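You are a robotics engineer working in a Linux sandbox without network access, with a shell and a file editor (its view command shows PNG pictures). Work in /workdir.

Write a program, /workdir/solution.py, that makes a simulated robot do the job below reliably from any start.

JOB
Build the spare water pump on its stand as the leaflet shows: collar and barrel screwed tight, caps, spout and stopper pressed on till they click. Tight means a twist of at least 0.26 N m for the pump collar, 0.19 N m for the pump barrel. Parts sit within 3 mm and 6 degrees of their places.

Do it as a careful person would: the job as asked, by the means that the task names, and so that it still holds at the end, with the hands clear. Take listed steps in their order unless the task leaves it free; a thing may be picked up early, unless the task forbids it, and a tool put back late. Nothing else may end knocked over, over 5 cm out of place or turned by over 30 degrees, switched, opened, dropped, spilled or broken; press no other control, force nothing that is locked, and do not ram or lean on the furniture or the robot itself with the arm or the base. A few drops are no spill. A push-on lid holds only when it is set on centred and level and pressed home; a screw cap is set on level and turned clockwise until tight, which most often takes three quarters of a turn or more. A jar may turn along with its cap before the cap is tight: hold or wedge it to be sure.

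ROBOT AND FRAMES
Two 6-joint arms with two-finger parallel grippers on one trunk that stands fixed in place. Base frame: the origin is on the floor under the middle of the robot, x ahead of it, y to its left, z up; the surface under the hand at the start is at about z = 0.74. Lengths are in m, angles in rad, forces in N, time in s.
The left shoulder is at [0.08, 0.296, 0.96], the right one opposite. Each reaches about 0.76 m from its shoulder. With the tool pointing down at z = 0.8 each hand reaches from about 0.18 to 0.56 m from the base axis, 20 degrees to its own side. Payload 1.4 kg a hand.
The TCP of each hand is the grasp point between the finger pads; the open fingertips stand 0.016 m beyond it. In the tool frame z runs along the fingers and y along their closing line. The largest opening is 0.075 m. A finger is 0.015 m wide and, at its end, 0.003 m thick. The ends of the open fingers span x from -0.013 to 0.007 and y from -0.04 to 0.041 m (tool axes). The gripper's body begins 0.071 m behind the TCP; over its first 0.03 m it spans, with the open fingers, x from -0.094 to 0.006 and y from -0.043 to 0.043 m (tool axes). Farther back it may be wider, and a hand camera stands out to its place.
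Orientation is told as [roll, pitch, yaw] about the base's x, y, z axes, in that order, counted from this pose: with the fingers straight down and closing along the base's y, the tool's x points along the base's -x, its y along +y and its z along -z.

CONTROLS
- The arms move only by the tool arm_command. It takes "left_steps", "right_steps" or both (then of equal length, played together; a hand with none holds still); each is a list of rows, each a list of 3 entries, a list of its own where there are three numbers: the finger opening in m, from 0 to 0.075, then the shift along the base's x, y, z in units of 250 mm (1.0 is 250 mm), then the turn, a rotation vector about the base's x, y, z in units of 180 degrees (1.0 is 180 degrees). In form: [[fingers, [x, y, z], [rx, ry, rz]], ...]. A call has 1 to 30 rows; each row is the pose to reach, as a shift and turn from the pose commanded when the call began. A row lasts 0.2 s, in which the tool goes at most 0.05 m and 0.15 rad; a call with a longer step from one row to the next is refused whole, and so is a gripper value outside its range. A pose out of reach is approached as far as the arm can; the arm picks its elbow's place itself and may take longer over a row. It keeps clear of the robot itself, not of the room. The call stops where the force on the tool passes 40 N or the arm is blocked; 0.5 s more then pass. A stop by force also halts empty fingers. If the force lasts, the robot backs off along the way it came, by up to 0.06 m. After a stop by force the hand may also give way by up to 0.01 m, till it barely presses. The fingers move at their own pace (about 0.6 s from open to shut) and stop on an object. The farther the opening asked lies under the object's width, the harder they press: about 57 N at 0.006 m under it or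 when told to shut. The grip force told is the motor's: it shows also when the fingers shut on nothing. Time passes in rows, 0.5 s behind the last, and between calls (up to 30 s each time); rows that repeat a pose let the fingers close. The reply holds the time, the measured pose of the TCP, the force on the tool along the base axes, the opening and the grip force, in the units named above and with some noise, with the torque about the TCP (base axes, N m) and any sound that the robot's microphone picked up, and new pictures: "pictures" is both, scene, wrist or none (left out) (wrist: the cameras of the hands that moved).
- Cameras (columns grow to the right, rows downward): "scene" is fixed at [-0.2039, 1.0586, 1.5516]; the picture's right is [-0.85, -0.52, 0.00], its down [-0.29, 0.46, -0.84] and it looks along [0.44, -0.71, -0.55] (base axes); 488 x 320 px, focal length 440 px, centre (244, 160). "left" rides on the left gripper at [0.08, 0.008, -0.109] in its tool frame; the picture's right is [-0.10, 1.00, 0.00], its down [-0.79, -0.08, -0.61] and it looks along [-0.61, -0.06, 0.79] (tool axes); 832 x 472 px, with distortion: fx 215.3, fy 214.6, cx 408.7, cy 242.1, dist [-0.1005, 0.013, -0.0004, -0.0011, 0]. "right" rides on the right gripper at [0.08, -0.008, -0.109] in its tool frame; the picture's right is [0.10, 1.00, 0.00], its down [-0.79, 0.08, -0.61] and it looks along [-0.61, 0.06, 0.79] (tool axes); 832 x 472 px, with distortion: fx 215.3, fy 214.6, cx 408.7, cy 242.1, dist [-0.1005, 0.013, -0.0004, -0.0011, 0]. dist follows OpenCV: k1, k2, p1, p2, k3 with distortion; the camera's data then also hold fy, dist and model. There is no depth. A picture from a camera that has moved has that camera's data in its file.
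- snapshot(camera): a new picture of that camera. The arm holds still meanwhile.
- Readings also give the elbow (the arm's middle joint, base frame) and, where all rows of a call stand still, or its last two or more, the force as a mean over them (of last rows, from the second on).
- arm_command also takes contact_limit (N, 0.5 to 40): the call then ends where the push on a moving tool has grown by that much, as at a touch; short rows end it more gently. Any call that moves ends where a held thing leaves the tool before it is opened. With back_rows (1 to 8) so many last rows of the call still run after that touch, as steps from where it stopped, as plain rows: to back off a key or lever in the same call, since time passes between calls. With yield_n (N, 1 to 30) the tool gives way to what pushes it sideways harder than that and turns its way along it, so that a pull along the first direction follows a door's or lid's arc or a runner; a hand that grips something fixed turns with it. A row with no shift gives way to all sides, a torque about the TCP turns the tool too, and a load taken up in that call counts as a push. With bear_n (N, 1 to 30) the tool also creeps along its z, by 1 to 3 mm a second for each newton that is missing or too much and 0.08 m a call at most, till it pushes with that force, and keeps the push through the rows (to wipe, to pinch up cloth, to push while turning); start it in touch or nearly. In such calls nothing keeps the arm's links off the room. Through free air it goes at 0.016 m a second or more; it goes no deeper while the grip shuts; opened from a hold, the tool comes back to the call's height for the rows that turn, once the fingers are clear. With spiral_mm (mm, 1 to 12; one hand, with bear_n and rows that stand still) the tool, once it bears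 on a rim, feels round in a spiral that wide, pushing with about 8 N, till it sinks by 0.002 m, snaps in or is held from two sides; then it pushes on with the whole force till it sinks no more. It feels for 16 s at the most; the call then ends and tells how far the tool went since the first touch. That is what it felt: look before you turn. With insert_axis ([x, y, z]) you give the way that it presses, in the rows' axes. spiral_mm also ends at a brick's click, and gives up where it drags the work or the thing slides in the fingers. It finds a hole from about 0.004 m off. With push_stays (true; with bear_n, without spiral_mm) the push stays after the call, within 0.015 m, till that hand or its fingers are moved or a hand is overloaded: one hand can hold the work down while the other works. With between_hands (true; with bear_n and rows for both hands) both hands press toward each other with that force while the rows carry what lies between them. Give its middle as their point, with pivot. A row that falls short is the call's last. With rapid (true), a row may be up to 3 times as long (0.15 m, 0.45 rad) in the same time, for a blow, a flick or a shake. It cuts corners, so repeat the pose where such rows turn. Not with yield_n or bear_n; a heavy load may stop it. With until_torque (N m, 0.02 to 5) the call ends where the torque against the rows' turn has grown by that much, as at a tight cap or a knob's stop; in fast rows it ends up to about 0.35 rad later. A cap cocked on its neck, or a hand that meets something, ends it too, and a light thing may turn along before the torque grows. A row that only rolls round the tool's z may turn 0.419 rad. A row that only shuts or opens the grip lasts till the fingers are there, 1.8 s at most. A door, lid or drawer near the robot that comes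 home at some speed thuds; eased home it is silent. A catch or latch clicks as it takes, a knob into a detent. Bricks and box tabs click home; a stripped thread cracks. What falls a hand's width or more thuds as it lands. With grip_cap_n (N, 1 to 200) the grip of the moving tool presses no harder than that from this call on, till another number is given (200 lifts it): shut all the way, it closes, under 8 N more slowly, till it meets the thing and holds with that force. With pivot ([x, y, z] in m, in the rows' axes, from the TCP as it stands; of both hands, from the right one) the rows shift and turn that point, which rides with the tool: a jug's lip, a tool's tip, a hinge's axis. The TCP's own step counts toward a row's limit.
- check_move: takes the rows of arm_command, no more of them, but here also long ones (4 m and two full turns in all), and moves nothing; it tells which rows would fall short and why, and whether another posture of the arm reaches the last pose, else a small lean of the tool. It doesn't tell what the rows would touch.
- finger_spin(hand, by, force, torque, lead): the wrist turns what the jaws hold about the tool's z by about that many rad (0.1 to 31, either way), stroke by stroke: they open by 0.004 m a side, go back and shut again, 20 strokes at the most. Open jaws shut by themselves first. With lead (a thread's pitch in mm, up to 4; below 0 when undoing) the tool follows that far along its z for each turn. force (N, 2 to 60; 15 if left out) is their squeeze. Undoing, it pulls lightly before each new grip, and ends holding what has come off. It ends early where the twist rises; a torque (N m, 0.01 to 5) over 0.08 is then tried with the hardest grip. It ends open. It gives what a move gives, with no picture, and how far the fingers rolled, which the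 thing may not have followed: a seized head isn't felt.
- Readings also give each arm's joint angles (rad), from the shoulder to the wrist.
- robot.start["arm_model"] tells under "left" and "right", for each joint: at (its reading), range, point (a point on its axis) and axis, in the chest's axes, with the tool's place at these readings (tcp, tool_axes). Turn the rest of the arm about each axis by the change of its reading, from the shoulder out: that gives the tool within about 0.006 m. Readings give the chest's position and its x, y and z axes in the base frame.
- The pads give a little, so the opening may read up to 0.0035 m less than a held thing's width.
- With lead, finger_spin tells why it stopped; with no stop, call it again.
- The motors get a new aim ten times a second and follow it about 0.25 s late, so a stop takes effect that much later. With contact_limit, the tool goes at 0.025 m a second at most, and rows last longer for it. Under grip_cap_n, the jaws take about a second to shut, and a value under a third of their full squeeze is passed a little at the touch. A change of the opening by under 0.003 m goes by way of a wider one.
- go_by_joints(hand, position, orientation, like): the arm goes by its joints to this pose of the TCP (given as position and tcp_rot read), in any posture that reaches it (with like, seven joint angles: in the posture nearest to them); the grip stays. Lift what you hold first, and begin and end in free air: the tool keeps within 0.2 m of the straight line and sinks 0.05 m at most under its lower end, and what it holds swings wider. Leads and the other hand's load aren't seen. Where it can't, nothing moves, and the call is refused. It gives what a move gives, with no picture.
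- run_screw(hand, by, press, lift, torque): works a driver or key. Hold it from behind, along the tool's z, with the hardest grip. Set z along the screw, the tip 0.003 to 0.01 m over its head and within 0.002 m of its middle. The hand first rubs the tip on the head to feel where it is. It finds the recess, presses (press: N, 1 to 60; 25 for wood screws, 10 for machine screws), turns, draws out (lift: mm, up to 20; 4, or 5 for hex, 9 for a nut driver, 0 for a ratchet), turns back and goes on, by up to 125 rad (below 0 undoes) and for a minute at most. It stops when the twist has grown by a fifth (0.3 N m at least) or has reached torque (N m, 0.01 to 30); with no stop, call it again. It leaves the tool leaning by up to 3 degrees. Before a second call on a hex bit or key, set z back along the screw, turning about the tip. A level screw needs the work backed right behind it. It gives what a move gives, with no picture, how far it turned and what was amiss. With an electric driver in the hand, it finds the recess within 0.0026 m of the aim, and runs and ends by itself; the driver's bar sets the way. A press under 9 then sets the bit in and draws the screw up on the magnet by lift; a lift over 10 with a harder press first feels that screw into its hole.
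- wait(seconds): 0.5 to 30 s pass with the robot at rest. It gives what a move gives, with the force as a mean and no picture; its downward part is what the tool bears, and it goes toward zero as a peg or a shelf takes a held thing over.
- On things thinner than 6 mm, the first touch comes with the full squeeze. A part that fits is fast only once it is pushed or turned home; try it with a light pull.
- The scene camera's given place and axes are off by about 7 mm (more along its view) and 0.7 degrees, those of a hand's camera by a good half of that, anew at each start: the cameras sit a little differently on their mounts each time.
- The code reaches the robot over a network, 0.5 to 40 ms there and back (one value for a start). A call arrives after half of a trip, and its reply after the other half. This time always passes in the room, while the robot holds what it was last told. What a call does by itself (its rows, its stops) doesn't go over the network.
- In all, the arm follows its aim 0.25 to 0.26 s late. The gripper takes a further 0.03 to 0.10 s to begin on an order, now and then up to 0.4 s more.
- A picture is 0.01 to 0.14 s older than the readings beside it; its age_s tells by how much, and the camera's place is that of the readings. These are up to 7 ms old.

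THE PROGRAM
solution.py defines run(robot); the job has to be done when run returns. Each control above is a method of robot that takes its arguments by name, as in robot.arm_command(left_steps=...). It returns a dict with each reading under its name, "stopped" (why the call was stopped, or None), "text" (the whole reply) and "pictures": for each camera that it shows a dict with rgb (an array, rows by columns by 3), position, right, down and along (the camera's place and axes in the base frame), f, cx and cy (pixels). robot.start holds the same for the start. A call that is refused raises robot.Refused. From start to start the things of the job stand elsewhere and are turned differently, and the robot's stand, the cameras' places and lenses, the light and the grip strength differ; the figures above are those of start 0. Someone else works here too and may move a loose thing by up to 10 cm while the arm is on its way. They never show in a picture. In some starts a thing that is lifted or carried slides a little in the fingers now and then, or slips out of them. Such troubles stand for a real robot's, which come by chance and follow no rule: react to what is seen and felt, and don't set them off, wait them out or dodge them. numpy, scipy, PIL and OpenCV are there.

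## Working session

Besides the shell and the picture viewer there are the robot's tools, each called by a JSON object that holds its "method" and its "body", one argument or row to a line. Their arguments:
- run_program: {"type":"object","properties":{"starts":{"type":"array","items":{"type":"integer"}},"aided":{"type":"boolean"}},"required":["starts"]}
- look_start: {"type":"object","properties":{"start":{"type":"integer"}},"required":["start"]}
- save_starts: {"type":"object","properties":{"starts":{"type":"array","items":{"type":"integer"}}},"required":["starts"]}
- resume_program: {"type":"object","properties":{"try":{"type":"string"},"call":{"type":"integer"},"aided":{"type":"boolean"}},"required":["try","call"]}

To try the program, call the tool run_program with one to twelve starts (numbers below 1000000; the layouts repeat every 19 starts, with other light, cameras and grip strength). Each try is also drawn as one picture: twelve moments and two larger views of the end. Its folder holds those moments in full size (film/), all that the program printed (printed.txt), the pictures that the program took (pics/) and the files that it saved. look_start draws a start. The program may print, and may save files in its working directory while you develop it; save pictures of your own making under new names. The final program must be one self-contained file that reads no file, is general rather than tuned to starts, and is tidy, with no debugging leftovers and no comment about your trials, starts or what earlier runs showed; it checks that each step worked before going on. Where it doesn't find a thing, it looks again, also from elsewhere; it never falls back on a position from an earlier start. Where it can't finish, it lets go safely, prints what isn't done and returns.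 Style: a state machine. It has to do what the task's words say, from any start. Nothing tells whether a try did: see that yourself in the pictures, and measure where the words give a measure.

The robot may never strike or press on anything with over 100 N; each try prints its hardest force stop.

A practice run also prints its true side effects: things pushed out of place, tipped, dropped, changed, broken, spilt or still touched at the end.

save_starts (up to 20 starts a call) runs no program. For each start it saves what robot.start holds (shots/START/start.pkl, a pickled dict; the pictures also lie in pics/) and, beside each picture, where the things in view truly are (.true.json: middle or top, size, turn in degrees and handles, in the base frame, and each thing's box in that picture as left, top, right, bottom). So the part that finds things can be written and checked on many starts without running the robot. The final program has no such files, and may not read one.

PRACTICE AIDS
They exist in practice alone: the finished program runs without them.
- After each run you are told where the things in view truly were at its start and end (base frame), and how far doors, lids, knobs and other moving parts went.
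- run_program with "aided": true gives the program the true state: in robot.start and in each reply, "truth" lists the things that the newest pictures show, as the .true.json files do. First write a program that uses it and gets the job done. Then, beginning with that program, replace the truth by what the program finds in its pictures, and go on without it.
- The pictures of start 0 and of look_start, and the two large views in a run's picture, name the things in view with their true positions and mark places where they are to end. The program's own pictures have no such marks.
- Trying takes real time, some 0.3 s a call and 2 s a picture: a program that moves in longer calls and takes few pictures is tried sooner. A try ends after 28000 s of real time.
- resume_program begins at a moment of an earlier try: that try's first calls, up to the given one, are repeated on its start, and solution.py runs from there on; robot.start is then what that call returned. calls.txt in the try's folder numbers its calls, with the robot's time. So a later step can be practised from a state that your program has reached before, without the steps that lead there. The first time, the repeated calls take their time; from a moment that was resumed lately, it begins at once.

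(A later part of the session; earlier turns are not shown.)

View /workdir/v/scenes.png

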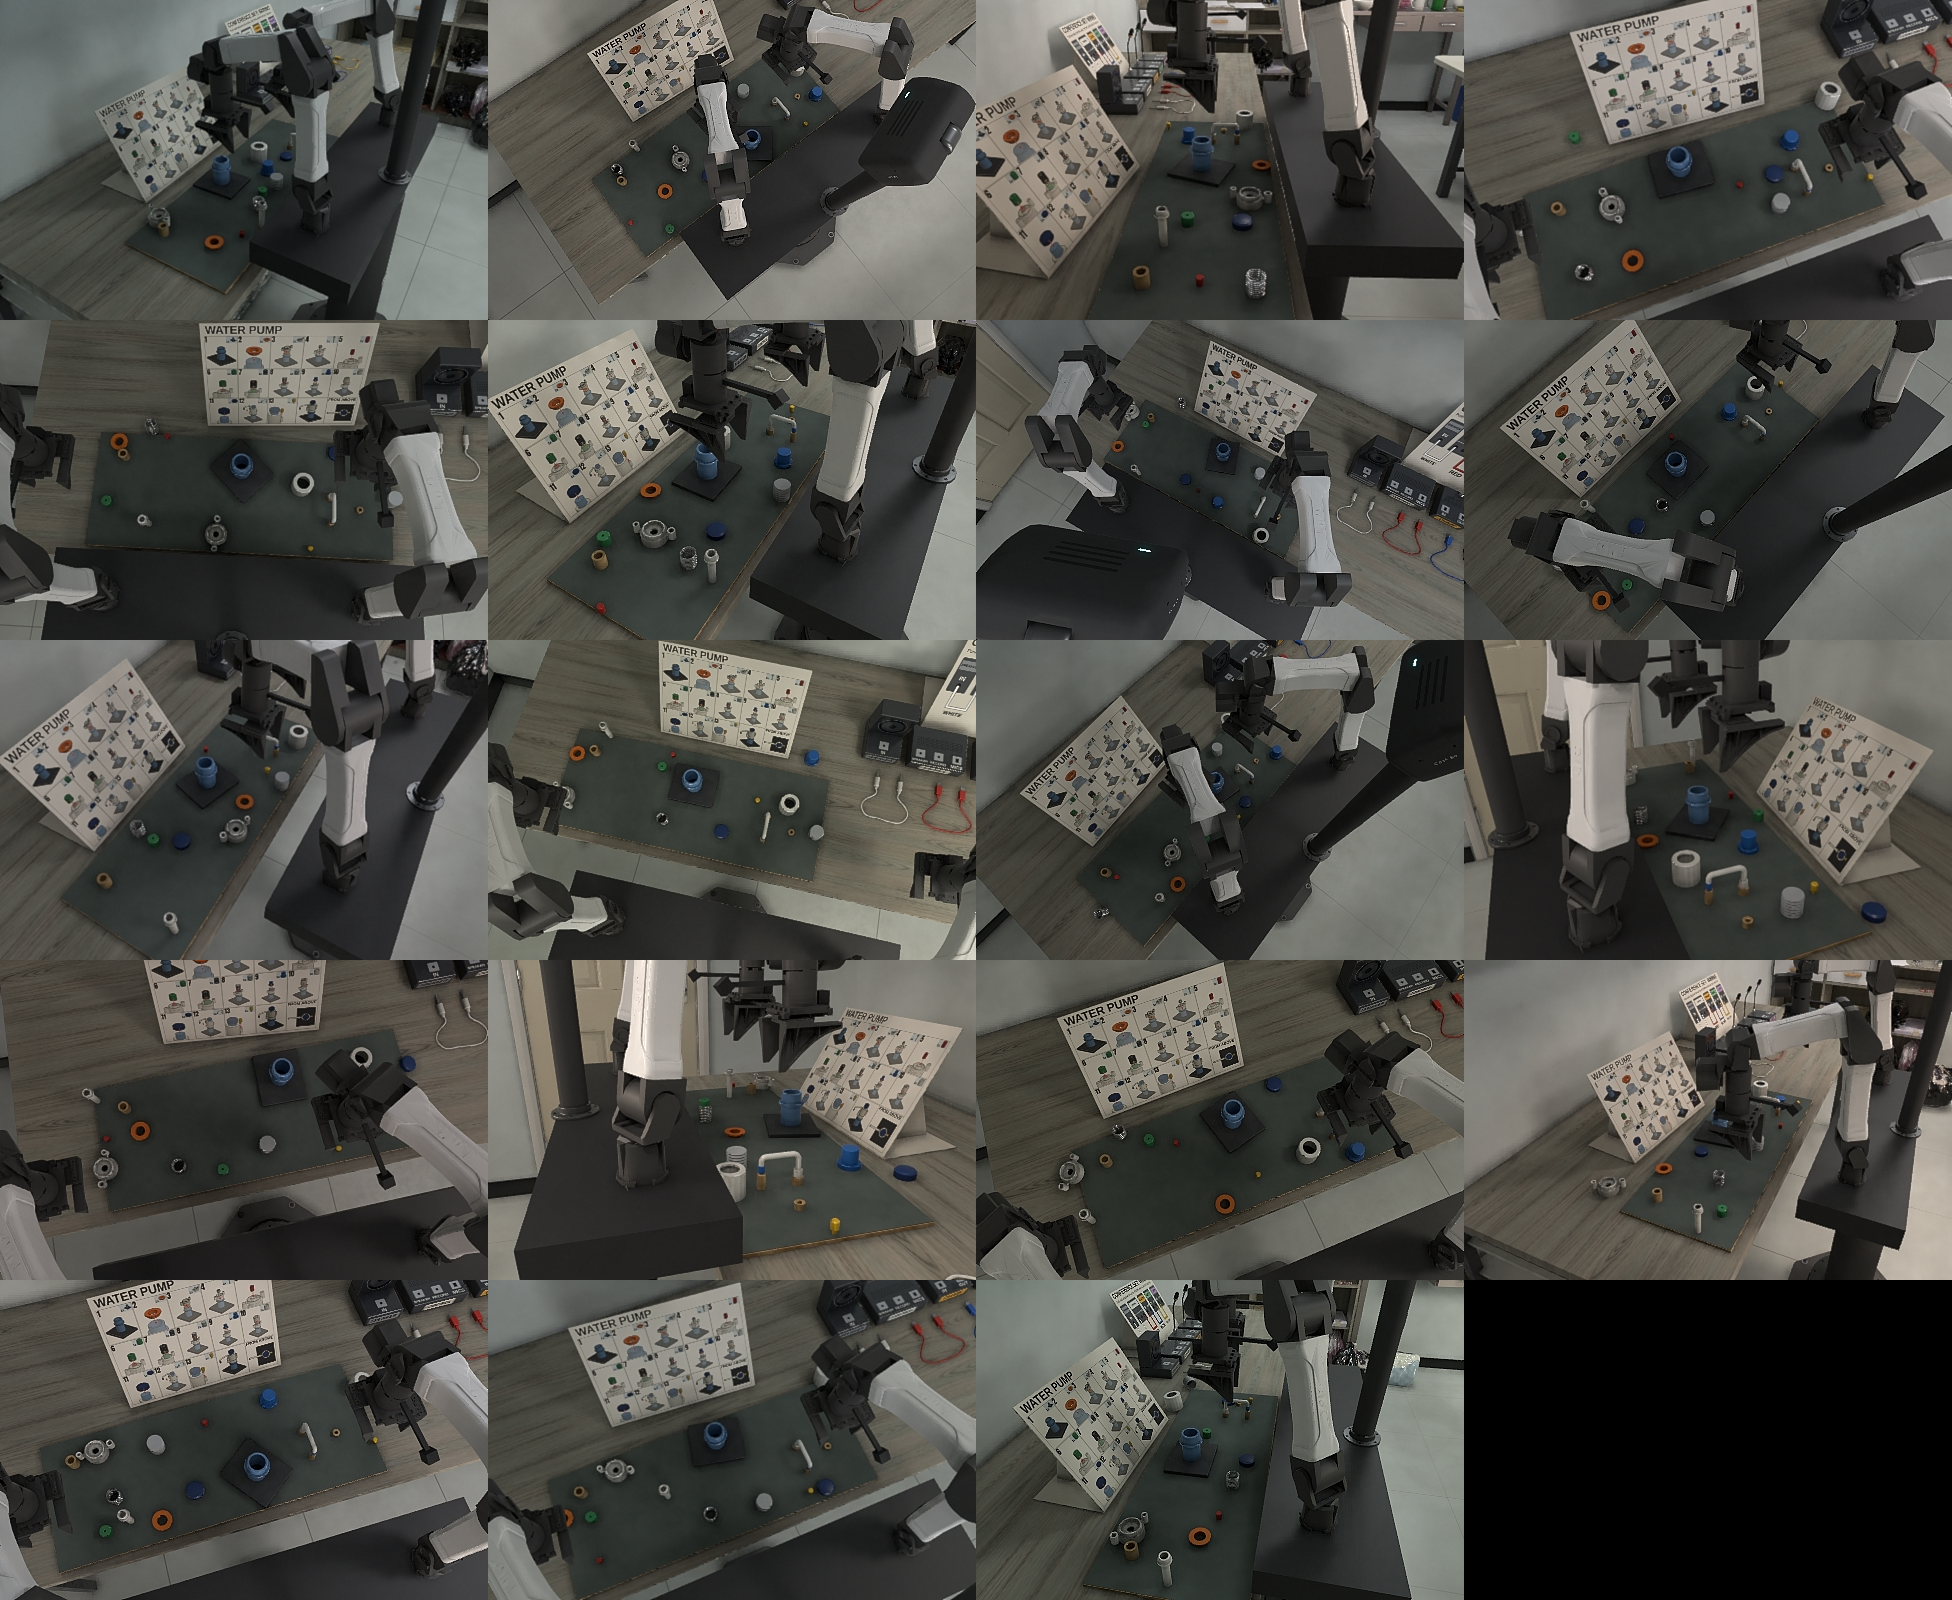

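View /workdir/v/a.png

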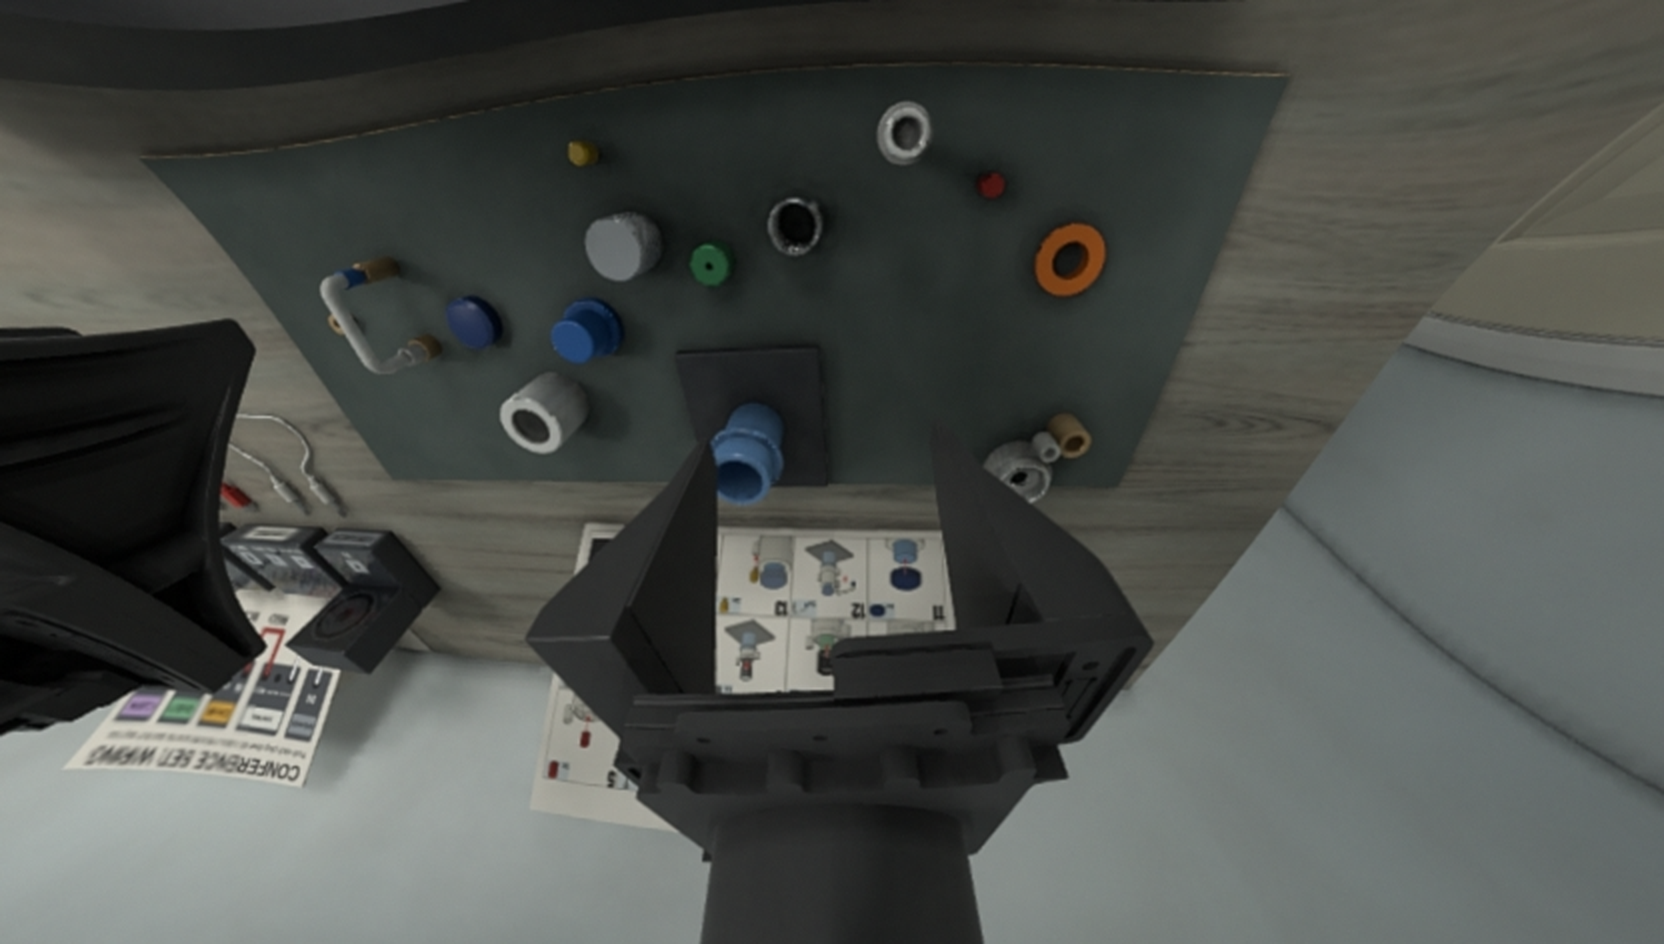

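```bash
cd /workdir; cat > tab.py <<'E'
import json,pickle,numpy as np
from collections import defaultdict
A=defaultdict(list)
for s in range(19):
    T={}
    for c in ['scene','right','left']:
        for t in json.load(open(f'shots/{s}/pics/000_{c}.true.json'))['things']:
            T.setdefault(t['name'],t); T[t['name']].setdefault('seen','')
            if 'box' in t: T[t['name']]['seen']+=c[0]
    st=pickle.load(open(f'shots/{s}/start.pkl','rb'))
    print('== start',s,st['left_position'],st['right_position'],st['left_tcp_rot'],st['right_tcp_rot'],st['chest position'],st['pictures']['left']['f'],st['pictures']['right']['f'])
    for n,t in T.items(): A[n].append((s,t))
for n,l in A.items():
    print(n,l[0][1].get('size'),len(l))
    if n.startswith(('pump','neck','dip','valve','coil','push','vent')):
        print('   ','; '.join('%d:%.3f,%.3f,%.3f,%d%s'%(s,*t['centre'][:2],t['foot_top_z'][0],t['yaw'],'' if not t['tilt'] else ' T%s'%t['tilt']) for s,t in l))
    else: print('   ',l[0])
E
python3 tab.py
```

```text
== start 0 [0.317, 0.2339, 0.9764] [0.2697, -0.0369, 0.977] [-0.017, -0.005, -0.003] [-0.019, 0.0, 0.005] [-0.0001, -0.0001, 0.9601] 215.3 215.3
== start 1 [0.3073, 0.1316, 0.9761] [0.3118, -0.1183, 0.9773] [-0.023, -0.006, -0.005] [0.017, -0.005, 0.004] [0.0002, 0.0, 0.96] 215.3 215.3
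== start 2 [0.3168, 0.1143, 0.9768] [0.3328, -0.213, 0.9777] [0.002, -0.016, -0.003] [0.017, -0.012, 0.002] [0.0, -0.0001, 0.9601] 215.3 215.3
== start 3 [0.3077, 0.3722, 0.9763] [0.2714, -0.2867, 0.9757] [0.0, 0.017, 0.003] [0.01, -0.009, 0.0] [0.0001, -0.0, 0.96] 215.3 215.3
== start 4 [0.2907, 0.413, 0.9745] [0.3102, -0.2447, 1.0144] [0.014, 0.019, 0.005] [0.012, -0.011, 0.002] [0.0, -0.0002, 0.96] 215.3 215.3
== start 5 [0.292, 0.2686, 0.9753] [0.2682, -0.0484, 0.9768] [0.009, -0.009, -0.003] [0.017, -0.003, 0.002] [0.0001, 0.0001, 0.9598] 215.3 215.3
== start 6 [0.2695, 0.4497, 0.9744] [0.291, -0.1623, 1.0261] [0.018, 0.012, 0.002] [0.012, 0.0, 0.0] [-0.0002, -0.0002, 0.9601] 215.3 215.3
== start 7 [0.2709, 0.4507, 0.973] [0.2991, -0.1468, 0.9759] [0.012, 0.018, 0.003] [0.016, -0.004, 0.002] [0.0, 0.0, 0.96] 215.3 215.3
== start 8 [0.3103, 0.1263, 0.9771] [0.32, -0.1021, 0.9774] [-0.012, -0.011, -0.002] [0.0, -0.016, 0.005] [0.0001, 0.0002, 0.9599] 215.3 215.3
== start 9 [0.2348, 0.4893, 1.0149] [0.2821, -0.4335, 0.9734] [0.021, 0.005, 0.004] [-0.019, 0.009, -0.007] [-0.0001, 0.0001, 0.96] 215.3 215.3
== start 10 [0.3014, 0.1482, 0.9762] [0.2653, -0.0836, 1.0309] [0.009, -0.009, -0.003] [0.016, -0.03, 0.003] [0.0, 0.0001, 0.96] 215.3 215.3
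== start 11 [0.3029, 0.1393, 1.0061] [0.296, -0.1532, 1.0235] [-0.014, -0.005, -0.003] [0.014, -0.004, 0.002] [-0.0001, 0.0, 0.9601] 215.3 215.3
== start 12 [0.2823, 0.4305, 0.9733] [0.2994, -0.1482, 0.9771] [0.015, 0.014, 0.004] [0.014, -0.005, -0.002] [-0.0001, -0.0001, 0.9599] 215.3 215.3
== start 13 [0.3015, 0.1397, 0.9771] [0.299, -0.151, 0.9768] [-0.018, -0.002, -0.007] [0.014, -0.007, -0.002] [0.0002, 0.0001, 0.96] 215.3 215.3
== start 14 [0.2783, 0.4395, 0.9749] [0.3394, -0.2024, 0.977] [0.014, 0.023, 0.003] [0.014, -0.007, 0.0] [0.0001, -0.0, 0.9599] 215.3 215.3
== start 15 [0.2817, 0.4353, 0.9756] [0.2993, -0.148, 1.0293] [-0.007, 0.009, 0.003] [0.017, -0.005, 0.002] [-0.0002, 0.0001, 0.9599] 215.3 215.3
== start 16 [0.2981, 0.4007, 0.975] [0.3176, -0.2721, 0.9771] [0.016, 0.014, 0.005] [-0.012, 0.016, 0.0] [-0.0, -0.0, 0.96] 215.3 215.3
== start 17 [0.2876, 0.4227, 0.9735] [0.3171, -0.228, 0.9772] [0.016, 0.014, 0.005] [0.005, 0.021, 0.002] [-0.0, -0.0, 0.96] 215.3 215.3
== start 18 [0.273, 0.0344, 0.9764] [0.3049, -0.2493, 0.9757] [-0.002, -0.018, -0.005] [0.012, -0.005, -0.002] [0.0001, 0.0002, 0.9602] 215.3 215.3
pump stand [0.14, 0.12, 0.09] 19
    0:0.428,0.158,0.749,-179; 1:0.273,0.069,0.749,52; 2:0.348,0.017,0.749,-21; 3:0.481,0.025,0.749,-94; 4:0.401,0.003,0.749,-134; 5:0.426,0.161,0.749,-90; 6:0.424,0.084,0.749,-162; 7:0.385,0.152,0.749,-90; 8:0.486,0.157,0.749,73; 9:0.488,0.200,0.749,-90; 10:0.353,0.015,0.749,-102; 11:0.348,0.082,0.749,51; 12:0.526,-0.077,0.749,-1; 13:0.433,0.080,0.749,77; 14:0.555,-0.014,0.749,-165; 15:0.504,0.119,0.749,-174; 16:0.369,-0.027,0.749,38; 17:0.481,0.004,0.749,-102; 18:0.381,0.039,0.749,-89
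neck seal [0.047, 0.047, 0.011] 19
    0:0.293,0.393,0.749,64; 1:0.314,0.395,0.749,-171; 2:0.195,-0.007,0.749,-174; 3:0.303,0.198,0.749,-80; 4:0.468,0.351,0.749,167; 5:0.510,0.277,0.749,-8; 6:0.254,0.483,0.749,-113; 7:0.282,0.549,0.749,151; 8:0.360,0.165,0.749,107; 9:0.509,0.585,0.749,75; 10:0.224,0.355,0.749,175; 11:0.211,0.040,0.749,176; 12:0.461,0.302,0.749,84; 13:0.289,0.064,0.749,8; 14:0.353,0.087,0.749,-133; 15:0.574,0.365,0.749,-175; 16:0.318,0.221,0.749,-134; 17:0.434,0.439,0.749,-152; 18:0.290,0.301,0.749,-123
dip tube [0.027, 0.027, 0.084] 19
    0:0.223,0.268,0.749,111; 1:0.489,0.387,0.749,-13; 2:0.405,0.309,0.749,26; 3:0.438,0.403,0.749,-40; 4:0.243,0.243,0.749,-157; 5:0.256,0.410,0.749,7; 6:0.199,0.345,0.749,72; 7:0.480,0.400,0.749,83; 8:0.323,0.539,0.749,-150; 9:0.592,0.503,0.749,90; 10:0.228,0.421,0.749,0; 11:0.452,0.418,0.749,-70; 12:0.565,0.399,0.749,28; 13:0.353,0.360,0.749,119; 14:0.436,0.404,0.749,-63; 15:0.377,0.538,0.749,-106; 16:0.339,0.294,0.749,-90; 17:0.391,0.175,0.749,117; 18:0.323,0.417,0.749,83
valve pin [0.013, 0.013, 0.018] 19
    0:0.248,0.330,0.749,155; 1:0.297,0.543,0.749,151; 2:0.329,0.410,0.749,-82; 3:0.391,-0.097,0.749,81; 4:0.491,0.217,0.749,84; 5:0.395,0.568,0.749,-123; 6:0.250,0.100,0.749,18; 7:0.468,0.091,0.749,-9; 8:0.561,0.050,0.749,-77; 9:0.570,0.288,0.749,-54; 10:0.392,0.468,0.749,151; 11:0.472,0.171,0.749,110; 12:0.459,0.388,0.749,-138; 13:0.397,0.478,0.740,64; 14:0.549,0.146,0.749,-180; 15:0.333,-0.012,0.749,158; 16:0.531,0.062,0.749,-173; 17:0.301,0.383,0.749,106; 18:0.263,0.235,0.749,-168
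coil spring [0.033, 0.033, 0.035] 19
    0:0.269,0.205,0.749,-142; 1:0.468,0.479,0.749,134; 2:0.236,0.422,0.749,-148; 3:0.312,0.306,0.749,-105; 4:0.516,0.264,0.738,122 T18; 5:0.318,0.399,0.749,-47; 6:0.555,0.356,0.740,159; 7:0.341,0.259,0.749,108; 8:0.553,0.380,0.749,-70; 9:0.362,0.265,0.749,141; 10:0.347,0.575,0.738,38 T20; 11:0.222,0.148,0.749,38; 12:0.352,0.221,0.749,164; 13:0.244,0.184,0.749,29; 14:0.632,0.276,0.749,-142; 15:0.407,0.342,0.749,-52; 16:0.403,0.318,0.749,-17; 17:0.301,0.090,0.749,50; 18:0.253,0.119,0.749,-57
pump bellows [0.04, 0.04, 0.04] 19
    0:0.275,0.085,0.749,-76; 1:0.434,-0.022,0.749,-66; 2:0.621,-0.131,0.740,168; 3:0.312,-0.168,0.749,143; 4:0.339,-0.406,0.749,25; 5:0.240,0.132,0.749,135; 6:0.425,-0.081,0.749,111; 7:0.221,0.202,0.749,-170; 8:0.301,0.058,0.749,-3; 9:0.420,-0.190,0.749,55; 10:0.449,-0.107,0.749,-95; 11:0.396,-0.268,0.749,-144; 12:0.358,-0.005,0.749,-167; 13:0.247,-0.102,0.749,-91; 14:0.505,-0.404,0.749,-171; 15:0.366,0.131,0.749,43; 16:0.503,0.194,0.749,80; 17:0.278,-0.047,0.749,119; 18:0.510,-0.396,0.732,-143 T90
pump plunger [0.047, 0.047, 0.04] 19
    0:0.336,0.032,0.749,179; 1:0.276,-0.217,0.749,-157; 2:0.398,-0.166,0.749,46; 3:0.458,-0.258,0.749,71; 4:0.464,-0.423,0.738,65 T17; 5:0.287,0.020,0.749,-114; 6:0.245,0.011,0.749,-104; 7:0.393,-0.084,0.749,-169; 8:0.468,-0.172,0.749,174; 9:0.657,-0.142,0.740,-160; 10:0.271,-0.244,0.749,-161; 11:0.411,-0.061,0.749,-108; 12:0.414,-0.186,0.749,-81; 13:0.465,-0.150,0.749,-95; 14:0.355,-0.277,0.749,101; 15:0.378,-0.151,0.749,99; 16:0.549,-0.113,0.749,-114; 17:0.460,-0.351,0.749,-106; 18:0.343,-0.295,0.749,-98
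pump collar [0.057, 0.093, 0.034] 19
    0:0.475,0.396,0.749,-108; 1:0.370,0.293,0.749,76; 2:0.232,0.160,0.749,-103; 3:0.442,0.210,0.749,103; 4:0.224,0.061,0.749,88; 5:0.417,0.380,0.749,-73; 6:0.414,0.521,0.737,-72 T14; 7:0.438,0.548,0.749,80; 8:0.334,0.261,0.749,159; 9:0.367,0.578,0.749,-44; 10:0.307,0.293,0.749,-154; 11:0.233,0.385,0.749,-61; 12:0.383,0.402,0.749,-103; 13:0.485,0.434,0.749,20; 14:0.571,0.423,0.734,-129 T14; 15:0.676,0.497,0.740,-59; 16:0.531,0.340,0.749,7; 17:0.504,0.276,0.749,-24; 18:0.439,0.320,0.749,149
valve cap [0.027, 0.027, 0.023] 19
    0:0.292,0.143,0.749,155; 1:0.205,0.454,0.749,-86; 2:0.365,0.240,0.749,-122; 3:0.657,0.254,0.740,-120; 4:0.297,0.361,0.749,-43; 5:0.501,0.444,0.749,72; 6:0.391,0.433,0.749,-16; 7:0.260,0.475,0.749,-153; 8:0.498,0.386,0.749,173; 9:0.523,0.310,0.749,-17; 10:0.255,0.181,0.749,153; 11:0.489,0.044,0.749,-5; 12:0.321,0.116,0.749,93; 13:0.263,0.283,0.749,-84; 14:0.583,0.210,0.749,-120; 15:0.347,0.456,0.749,-8; 16:0.328,0.352,0.749,137; 17:0.411,0.372,0.749,-62; 18:0.368,-0.078,0.749,36
pump barrel [0.055, 0.055, 0.05] 19
    0:0.403,-0.029,0.749,-94; 1:0.392,-0.226,0.749,-141; 2:0.230,-0.279,0.749,-158; 3:0.539,-0.400,0.738,119 T16; 4:0.366,-0.162,0.749,-174; 5:0.466,0.036,0.749,-24; 6:0.208,-0.191,0.749,-24; 7:0.385,-0.193,0.749,38; 8:0.335,-0.123,0.749,-106; 9:0.485,-0.096,0.749,-16; 10:0.495,-0.225,0.749,171; 11:0.252,-0.109,0.749,134; 12:0.522,-0.287,0.749,-26; 13:0.209,-0.196,0.749,-122; 14:0.400,-0.160,0.749,179; 15:0.476,-0.208,0.749,61; 16:0.514,-0.352,0.739,-95 T15; 17:0.545,-0.354,0.739,65 T13; 18:0.519,-0.232,0.738,-31 T11
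push cap [0.043, 0.043, 0.018] 19
    0:0.324,-0.077,0.749,-34; 1:0.270,0.249,0.749,155; 2:0.252,0.240,0.749,5; 3:0.390,-0.187,0.749,-174; 4:0.466,-0.257,0.749,54; 5:0.312,0.304,0.749,-176; 6:0.266,0.167,0.749,40; 7:0.353,0.348,0.749,110; 8:0.438,0.351,0.749,107; 9:0.365,0.085,0.749,-125; 10:0.236,-0.012,0.749,-94; 11:0.532,-0.323,0.740,-122; 12:0.492,-0.419,0.737,147 T19; 13:0.556,-0.202,0.740,-59; 14:0.616,-0.164,0.749,128; 15:0.513,0.237,0.749,146; 16:0.367,0.129,0.749,143; 17:0.255,-0.215,0.749,8; 18:0.232,0.021,0.749,98
pump spout [0.016, 0.085, 0.065] 19
    0:0.308,-0.141,0.752,-90; 1:0.304,-0.082,0.752,-90; 2:0.292,-0.155,0.752,-91; 3:0.354,-0.240,0.752,-90; 4:0.303,-0.240,0.752,-90; 5:0.340,-0.079,0.752,-90; 6:0.304,-0.140,0.752,-90; 7:0.302,-0.089,0.752,-90; 8:0.404,-0.040,0.752,-90; 9:0.404,-0.040,0.752,-90; 10:0.304,-0.090,0.752,-90; 11:0.304,-0.190,0.752,-90; 12:0.403,-0.240,0.752,-90; 13:0.304,-0.190,0.752,-90; 14:0.453,-0.242,0.752,-89; 15:0.404,-0.090,0.752,-90; 16:0.405,-0.171,0.752,-89; 17:0.350,-0.190,0.752,-91; 18:0.300,-0.202,0.752,-89
vent stopper [0.014, 0.014, 0.024] 19
    0:0.217,0.069,0.749,55; 1:0.213,-0.118,0.749,66; 2:0.471,-0.252,0.749,60; 3:0.301,-0.399,0.749,38; 4:0.198,-0.187,0.749,-24; 5:0.364,-0.204,0.749,-43; 6:0.474,-0.212,0.749,-144; 7:0.341,-0.268,0.740,156; 8:0.358,0.037,0.749,12; 9:0.481,-0.001,0.749,112; 10:0.216,0.050,0.749,13; 11:0.460,-0.241,0.749,-163; 12:0.311,-0.178,0.749,-138; 13:0.330,-0.349,0.749,36; 14:0.390,-0.017,0.749,-71; 15:0.319,-0.179,0.749,146; 16:0.362,-0.334,0.749,126; 17:0.260,-0.171,0.749,96; 18:0.267,-0.297,0.749,-24
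pump board [0.82, 0.32, 0.039] 18
    0:0.342,0.099,0.740,-90; 1:0.338,0.158,0.740,-90; 2:0.330,0.084,0.740,-91; 3:0.388,0.000,0.740,-90; 4:0.338,0.000,0.740,-90; 5:0.376,0.161,0.740,-90; 6:0.338,0.100,0.740,-90; 7:0.335,0.151,0.740,-90; 8:0.438,0.200,0.740,-90; 10:0.338,0.150,0.740,-90; 11:0.338,0.050,0.740,-90; 12:0.438,0.000,0.740,-90; 13:0.338,0.050,0.740,-90; 14:0.483,-0.002,0.740,-89; 15:0.438,0.150,0.740,-90; 16:0.435,0.069,0.740,-89; 17:0.388,0.050,0.740,-91; 18:0.331,0.038,0.740,-89
pump leaflet [0.42, 0.193, 0.265] 10
    0:0.665,0.138,0.740,-90; 1:0.665,0.129,0.740,-93; 2:0.649,0.172,0.740,-101; 4:0.640,-0.097,0.740,-87; 5:0.695,0.225,0.740,-93; 8:0.721,0.273,0.740,-88; 10:0.649,0.250,0.740,-85; 11:0.636,-0.031,0.740,-94; 13:0.640,0.088,0.740,-87; 18:0.618,0.052,0.740,-92
white lead None 9
    (1, {'name': 'white lead', 'centre': [0.444, -0.44, 0.743], 'corners': [[0.417, -0.498, 0.742], [0.503, -0.476, 0.747], [0.503, -0.404, 0.747], [0.421, -0.378, 0.742]], 'top_z': 0.747, 'seen': 'rl'})
white plug [0.015, 0.015, 0.069] 4
    (7, {'name': 'white plug', 'centre': [0.535, -0.404, 0.747], 'size': [0.015, 0.015, 0.069], 'yaw': -90.0, 'tilt': 90, 'foot_top_z': [0.74, 0.755], 'seen': 'rl'})
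```

```bash
cd /workdir; cat > solution.py <<'E'
import numpy as np, os, sys, time
from scipy.spatial.transform import Rotation as Rot
R0=np.diag([-1.,1.,-1.])
def rpy(v): return Rot.from_euler('xyz',v).as_matrix()@R0
class Arm:
    def __init__(s,robot,side):
        s.r=robot; s.side=side; s.last=robot.start
        s.p=np.array(robot.start[side+'_position']); s.R=rpy(robot.start[side+'_tcp_rot']); s.g=0.075
    def go(s,p,R,g=None,**kw):
        g=s.g if g is None else g; s.g=g
        p=np.array(p)
        while True:
            d=p-s.p; w=Rot.from_matrix(R@s.R.T).as_rotvec()
            n=max(1,int(np.ceil(max(np.linalg.norm(d)/0.04,np.linalg.norm(w)/0.13))))
            m=min(n,30)
            rows=[[g,list(d*(i+1)/n/0.25),list(w*(i+1)/n/np.pi)] for i in range(m)]
            o=s.r.arm_command(**{s.side+'_steps':rows},**kw)
            s.p=s.p+d*m/n; s.R=Rot.from_rotvec(w*m/n).as_matrix()@s.R
            if m==n: break
        print(s.side,'cmd',s.p.round(4),'got',o[s.side+'_position'],o[s.side+'_tcp_rot'],o[s.side+'_contact_force'],o['stopped'],o[s.side+'_joint angles'])
        return o
def run(robot):
    print(os.getcwd(), os.listdir('.'), sys.version, dir(robot), os.cpu_count())
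    L=Arm(robot,'left'); Rr=Arm(robot,'right')
    Rr.go([0.25,-0.3,0.98],R0)
    t=time.time()
    for z,x in((1.05,0.62),(0.97,0.585),(0.90,0.55)):
        for y in (0.28,0.14,0.0):
            yaw=np.arctan2(y-0.3,x-0.06)*0.5
            o=L.go([x,y,z],rpy([0,-1.05,yaw]),g=0.075,pictures='wrist')
    print(o['text']); print(o.keys())
    print(time.time()-t)
E
```

```text
(no output)
```

{"method": "run_program", "body": {
  "starts": [0]
}}

```text
start 0: the program ran to its end; ended at 17 s after 10 calls; force stops 0; side effects: none; picture: runs/003_start0/film.png
truly, at the start (base frame, m): pump stand middle [0.428, 0.158, 0.794], turned -179.0 degrees; neck seal middle [0.293, 0.393, 0.754], turned 64.0 degrees; dip tube middle [0.223, 0.268, 0.791], turned 111.0 degrees; valve pin middle [0.248, 0.33, 0.758], turned 155.0 degrees; coil spring middle [0.269, 0.205, 0.766], turned -142.0 degrees; pump bellows middle [0.275, 0.085, 0.769], turned -76.0 degrees; pump plunger middle [0.336, 0.032, 0.769], turned 179.0 degrees; pump collar middle [0.475, 0.396, 0.766], turned -108.0 degrees; valve cap middle [0.292, 0.143, 0.76], turned 155.0 degrees; pump barrel middle [0.403, -0.029, 0.774], turned -94.0 degrees; push cap middle [0.324, -0.077, 0.758], turned -34.0 degrees; pump spout middle [0.308, -0.141, 0.784], turned -90.0 degrees; vent stopper middle [0.217, 0.069, 0.761], turned 55.0 degrees; pump board middle [0.342, 0.099, 0.759], turned -90.0 degrees; pump leaflet middle [0.665, 0.138, 0.873], turned -90.0 degrees
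truly, at the end (base frame, m): pump stand middle [0.428, 0.158, 0.794], turned -179.0 degrees; neck seal middle [0.293, 0.393, 0.754], turned 64.0 degrees; dip tube middle [0.223, 0.268, 0.791], turned 111.0 degrees; valve pin middle [0.248, 0.33, 0.758], turned 155.0 degrees; coil spring middle [0.269, 0.205, 0.766], turned -142.0 degrees; pump bellows middle [0.275, 0.085, 0.769], turned -76.0 degrees; pump plunger middle [0.336, 0.032, 0.769], turned 179.0 degrees; pump collar middle [0.475, 0.396, 0.766], turned -108.0 degrees; valve cap middle [0.292, 0.143, 0.76], turned 155.0 degrees; pump barrel middle [0.403, -0.029, 0.774], turned -94.0 degrees; push cap middle [0.324, -0.077, 0.758], turned -34.0 degrees; pump spout middle [0.308, -0.141, 0.784], turned -90.0 degrees; vent stopper middle [0.217, 0.069, 0.761], turned 55.0 degrees; pump leaflet middle [0.665, 0.138, 0.873], turned -90.0 degrees; pump board middle [0.342, 0.099, 0.759], turned -90.0 degrees; white lead middle [0.444, -0.49, 0.743]
0.302, 1.602, 0.021]
left cmd [0.62 0.14 1.05] got [0.6188, 0.1393, 1.0527] [0.0, -1.063, -0.147] [-5.9, 2.6, -2.6] None [0.316, 0.483, 0.0, 1.269, 0.333, 1.717, 0.082]
left cmd [0.62 0.   1.05] got [0.6201, 0.0014, 1.0529] [-0.005, -1.06, -0.251] [-7.7, 4.5, -3.6] None [0.545, 0.792, 0.0, 0.759, 0.55, 1.822, 0.147]
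left cmd [0.585 0.28  0.97 ] got [0.5872, 0.2811, 0.9648] [0.011, -1.03, -0.019] [5.2, -0.3, 0.6] None [0.044, 0.333, 0.0, 1.815, -0.035, 1.6, 0.012]
left cmd [0.585 0.14  0.97 ] got [0.5808, 0.1393, 0.9752] [-0.012, -1.063, -0.148] [-1.2, 1.3, 0.2] None [0.339, 0.377, 0.0, 1.733, -0.026, 1.724, 0.093]
left cmd [0.585 0.    0.97 ] got [0.5844, 0.0008, 0.9758] [-0.012, -1.061, -0.258] [1.0, 0.3, -0.2] None [0.581, 0.614, 0.0, 1.367, 0.12, 1.84, 0.161]
left cmd [0.55 0.28 0.9 ] got [0.5487, 0.2813, 0.8922] [0.009, -1.032, -0.021] [3.7, -0.8, -0.8] None [0.047, 0.337, 0.0, 2.142, -0.368, 1.602, 0.014]
left cmd [0.55 0.14 0.9 ] got [0.549, 0.1392, 0.9047] [-0.007, -1.063, -0.161] [-3.8, 3.4, -0.1] None [0.365, 0.391, 0.0, 2.025, -0.328, 1.74, 0.099]
left cmd [0.55 0.   0.9 ] got [0.5478, -0.0, 0.9066] [-0.014, -1.061, -0.272] [-4.6, 2.6, -0.2] None [0.621, 0.588, 0.0, 1.702, -0.185, 1.861, 0.175]
time_s: 16.7
left_position: [0.5478, -0.0, 0.9066]
left_tcp_rot: [-0.014, -1.061, -0.272]
left_contact_force: [-4.6, 2.6, -0.2]
left_wrist_torque: [-0.06, -0.08, -0.06]
left_finger_gap: 0.0752
left_gripper_force: 0.1
left_joint angles: [0.621, 0.588, 0.0, 1.702, -0.185, 1.861, 0.175]
left_elbow: [0.1932, 0.2024, 1.179]
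right_position: [0.2538, -0.3022, 0.9792]
right_tcp_rot: [-0.016, -0.012, -0.003]
right_contact_force: [2.5, 0.0, 0.6]
right_wrist_torque: [-0.05, -0.08, -0.03]
right_finger_gap: 0.0749
right_gripper_force: 0.0
right_joint angles: [0.002, -0.141, 0.0, 1.958, 1.314, 1.587, 0.005]
right_elbow: [0.0431, -0.2996, 1.2211]
left joints allow a turn about the tool's z of: [2.269, -1.92]
chest position: [-0.0001, -0.0001, 0.9601]
chest axes: [[1.0, 0.0, 0.0], [0.0, 1.0, 0.0], [0.0, 0.0, 1.0]]
dict_keys(['stopped', 'text', 'time_s', 'left_position', 'left_tcp_rot', 'left_contact_force', 'left_wrist_torque', 'left_finger_gap', 'left_gripper_force', 'left_joint angles', 'left_elbow', 'right_position', 'right_tcp_rot', 'right_contact_force', 'right_wrist_torque', 'right_finger_gap', 'right_gripper_force', 'right_joint angles', 'right_elbow', "left joints allow a turn about the tool's z of", 'chest position', 'chest axes', 'pictures'])
12.455004930496216
```

```bash
cd /workdir; ls -R runs/003_start0; head -c 1800 runs/003_start0/printed.txt; cat runs/003_start0/calls.txt | cut -c1-250; cat runs/003_start0/pics/*003*json
```

```text
runs/003_start0:
calls.txt
film
film.png
pics
printed.txt
solution.py

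runs/003_start0/film:
00_0s.png
01_0s.png
02_6s.png
03_6s.png
04_6s.png
05_6s.png
06_12s.png
07_12s.png
08_12s.png
09_12s.png
10_17s.png
11_17s.png

runs/003_start0/pics:
000_left.json
000_left.png
000_right.json
000_right.png
000_scene.json
000_scene.png
002_left.json
002_left.png
003_left.json
003_left.png
005_left.json
005_left.png
006_left.json
006_left.png
007_left.json
007_left.png
008_left.json
008_left.png
010_left.json
010_left.png
011_left.json
011_left.png
012_left.json
012_left.png
/workdir/runs/003_start0 ['.link', 'solution.py', 'printed.txt', 'pics'] 3.13.15 (main, Aug  5 2026, 12:25:43) [GCC 15.3.0] ['Refused', '__class__', '__delattr__', '__dict__', '__dir__', '__doc__', '__eq__', '__firstlineno__', '__format__', '__ge__', '__getattr__', '__getattribute__', '__getstate__', '__gt__', '__hash__', '__init__', '__init_subclass__', '__le__', '__lt__', '__module__', '__ne__', '__new__', '__reduce__', '__reduce_ex__', '__repr__', '__setattr__', '__sizeof__', '__static_attributes__', '__str__', '__subclasshook__', '__weakref__', '_answer', '_n', 'start'] 2
right cmd [ 0.25 -0.3   0.98] got [0.2546, -0.3022, 0.9796] [-0.017, -0.014, -0.003] [1.5, 1.1, 1.5] None [0.002, -0.14, 0.0, 1.957, 1.312, 1.588, 0.007]
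left cmd [0.62 0.28 1.05] got [0.6138, 0.2776, 1.048] [-0.004, -1.038, -0.007] [-5.3, 0.3, -2.6] None [0.047, 0.377, 0.0, 1.424, 0.302, 1.602, 0.021]
left cmd [0.62 0.14 1.05] got [0.6188, 0.1393, 1.0527] [0.0, -1.063, -0.147] [-5.9, 2.6, -2.6] None [0.316, 0.483, 0.0, 1.269, 0.333, 1.717, 0.082]
left cmd [0.62 0.   1.05] got [0.6201, 0.0014, 1.0529] [-0.005, -1.06, -0.251] [-7.7, 4.5, -3.6] None [0.545, 0.792, 0.0, 0.759, 0.55, 1.822, 0.147]
left cmd [0.585 0.28  0.97 ] got [0.5872, 0.2811, 0.9648] [0.011, -1.03, -0.019] [5.2, -0.3, 0.6] None [0.044, 0.333, 0.0, 1.815, -0.035, 1.6, 0.012]
left cmd [0.585 0.14  0.97 ] got [0.5808, 0.1393, 0.9752] [-0.012, -1.063, -0.148] [-1.2, 1.3, 0.2] None [0.339, 0.377, 0.0, 1.733, -0.026, 1.724, 0.093]
left cmd [0.585 0.    0.97 ] got [0.5844, 0.0008, 0.9758] [-0.012, -1.061, -0.258] [1.0, 0.3, -0.2] None [0.581, 0.614, 0.0, 1.367, 0.12, 1.84, 0.161]
left cmd [0.55 0.28 0.9 ] got [0.5487, 0.2813, 0.8922] [0.009, -1.032, -0.021] [3.7, -0.8, -0.8] None [0.047, 0.337, 0.0, 2.142, -0.368, 1.602, 0.014]
left cmd [1 1.9 s arm_command
2 4.3 s arm_command
3 5.6 s arm_command
4 6.9 s arm_command
5 9.1 s arm_command
6 10.4 s arm_command
7 11.9 s arm_command
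8 14.1 s arm_command
9 15.4 s arm_command
10 16.7 s arm_command
{"position": [0.4868, 0.1669, 1.035], "right": [0.1943, 0.9772, 0.0852], "down": [-0.1608, -0.0539, 0.9855], "along": [0.9677, -0.2052, 0.1467], "f": 215.3, "cx": 408.7, "cy": 242.1, "fy": 214.6, "dist": [-0.1005, 0.013, -0.0004, -0.0011, 0], "model": "radial", "age_s": 0.026}
```

View /workdir/runs/003_start0/film.png

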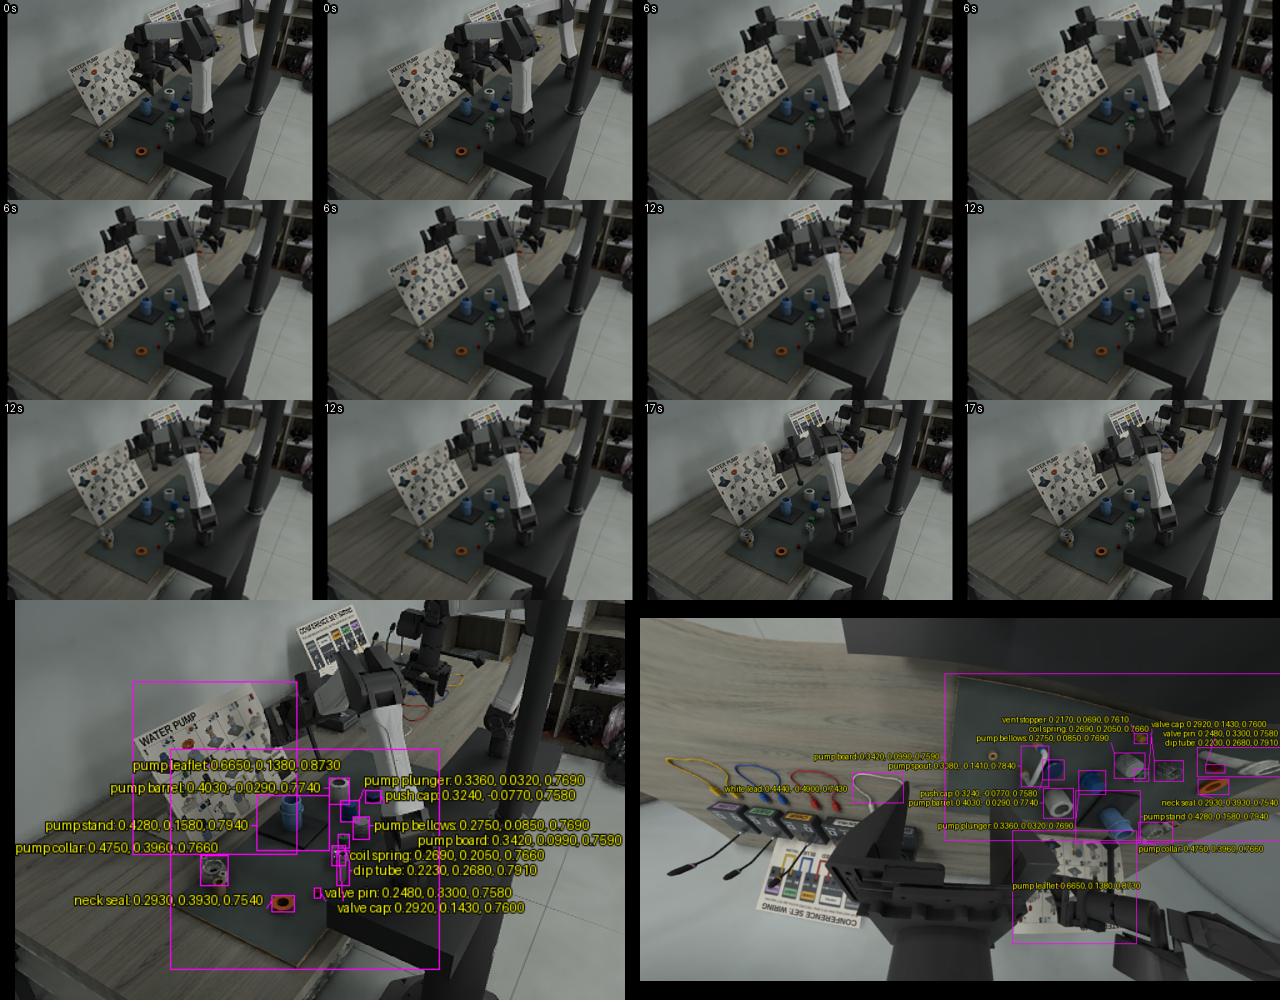

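```bash
cd /workdir; python3 -c "
from PIL import Image
import glob
f=sorted(glob.glob('runs/003_start0/pics/*_left.png'))[1:]
W=Image.new('RGB',(832*2,472*3))
for i,k in enumerate([0,1,2,3,4,5]): W.paste(Image.open(f[k]).rotate(180),(832*(i//3),472*(i%3)))
W.save('v/a.png')
"
```

```text
(no output)
```

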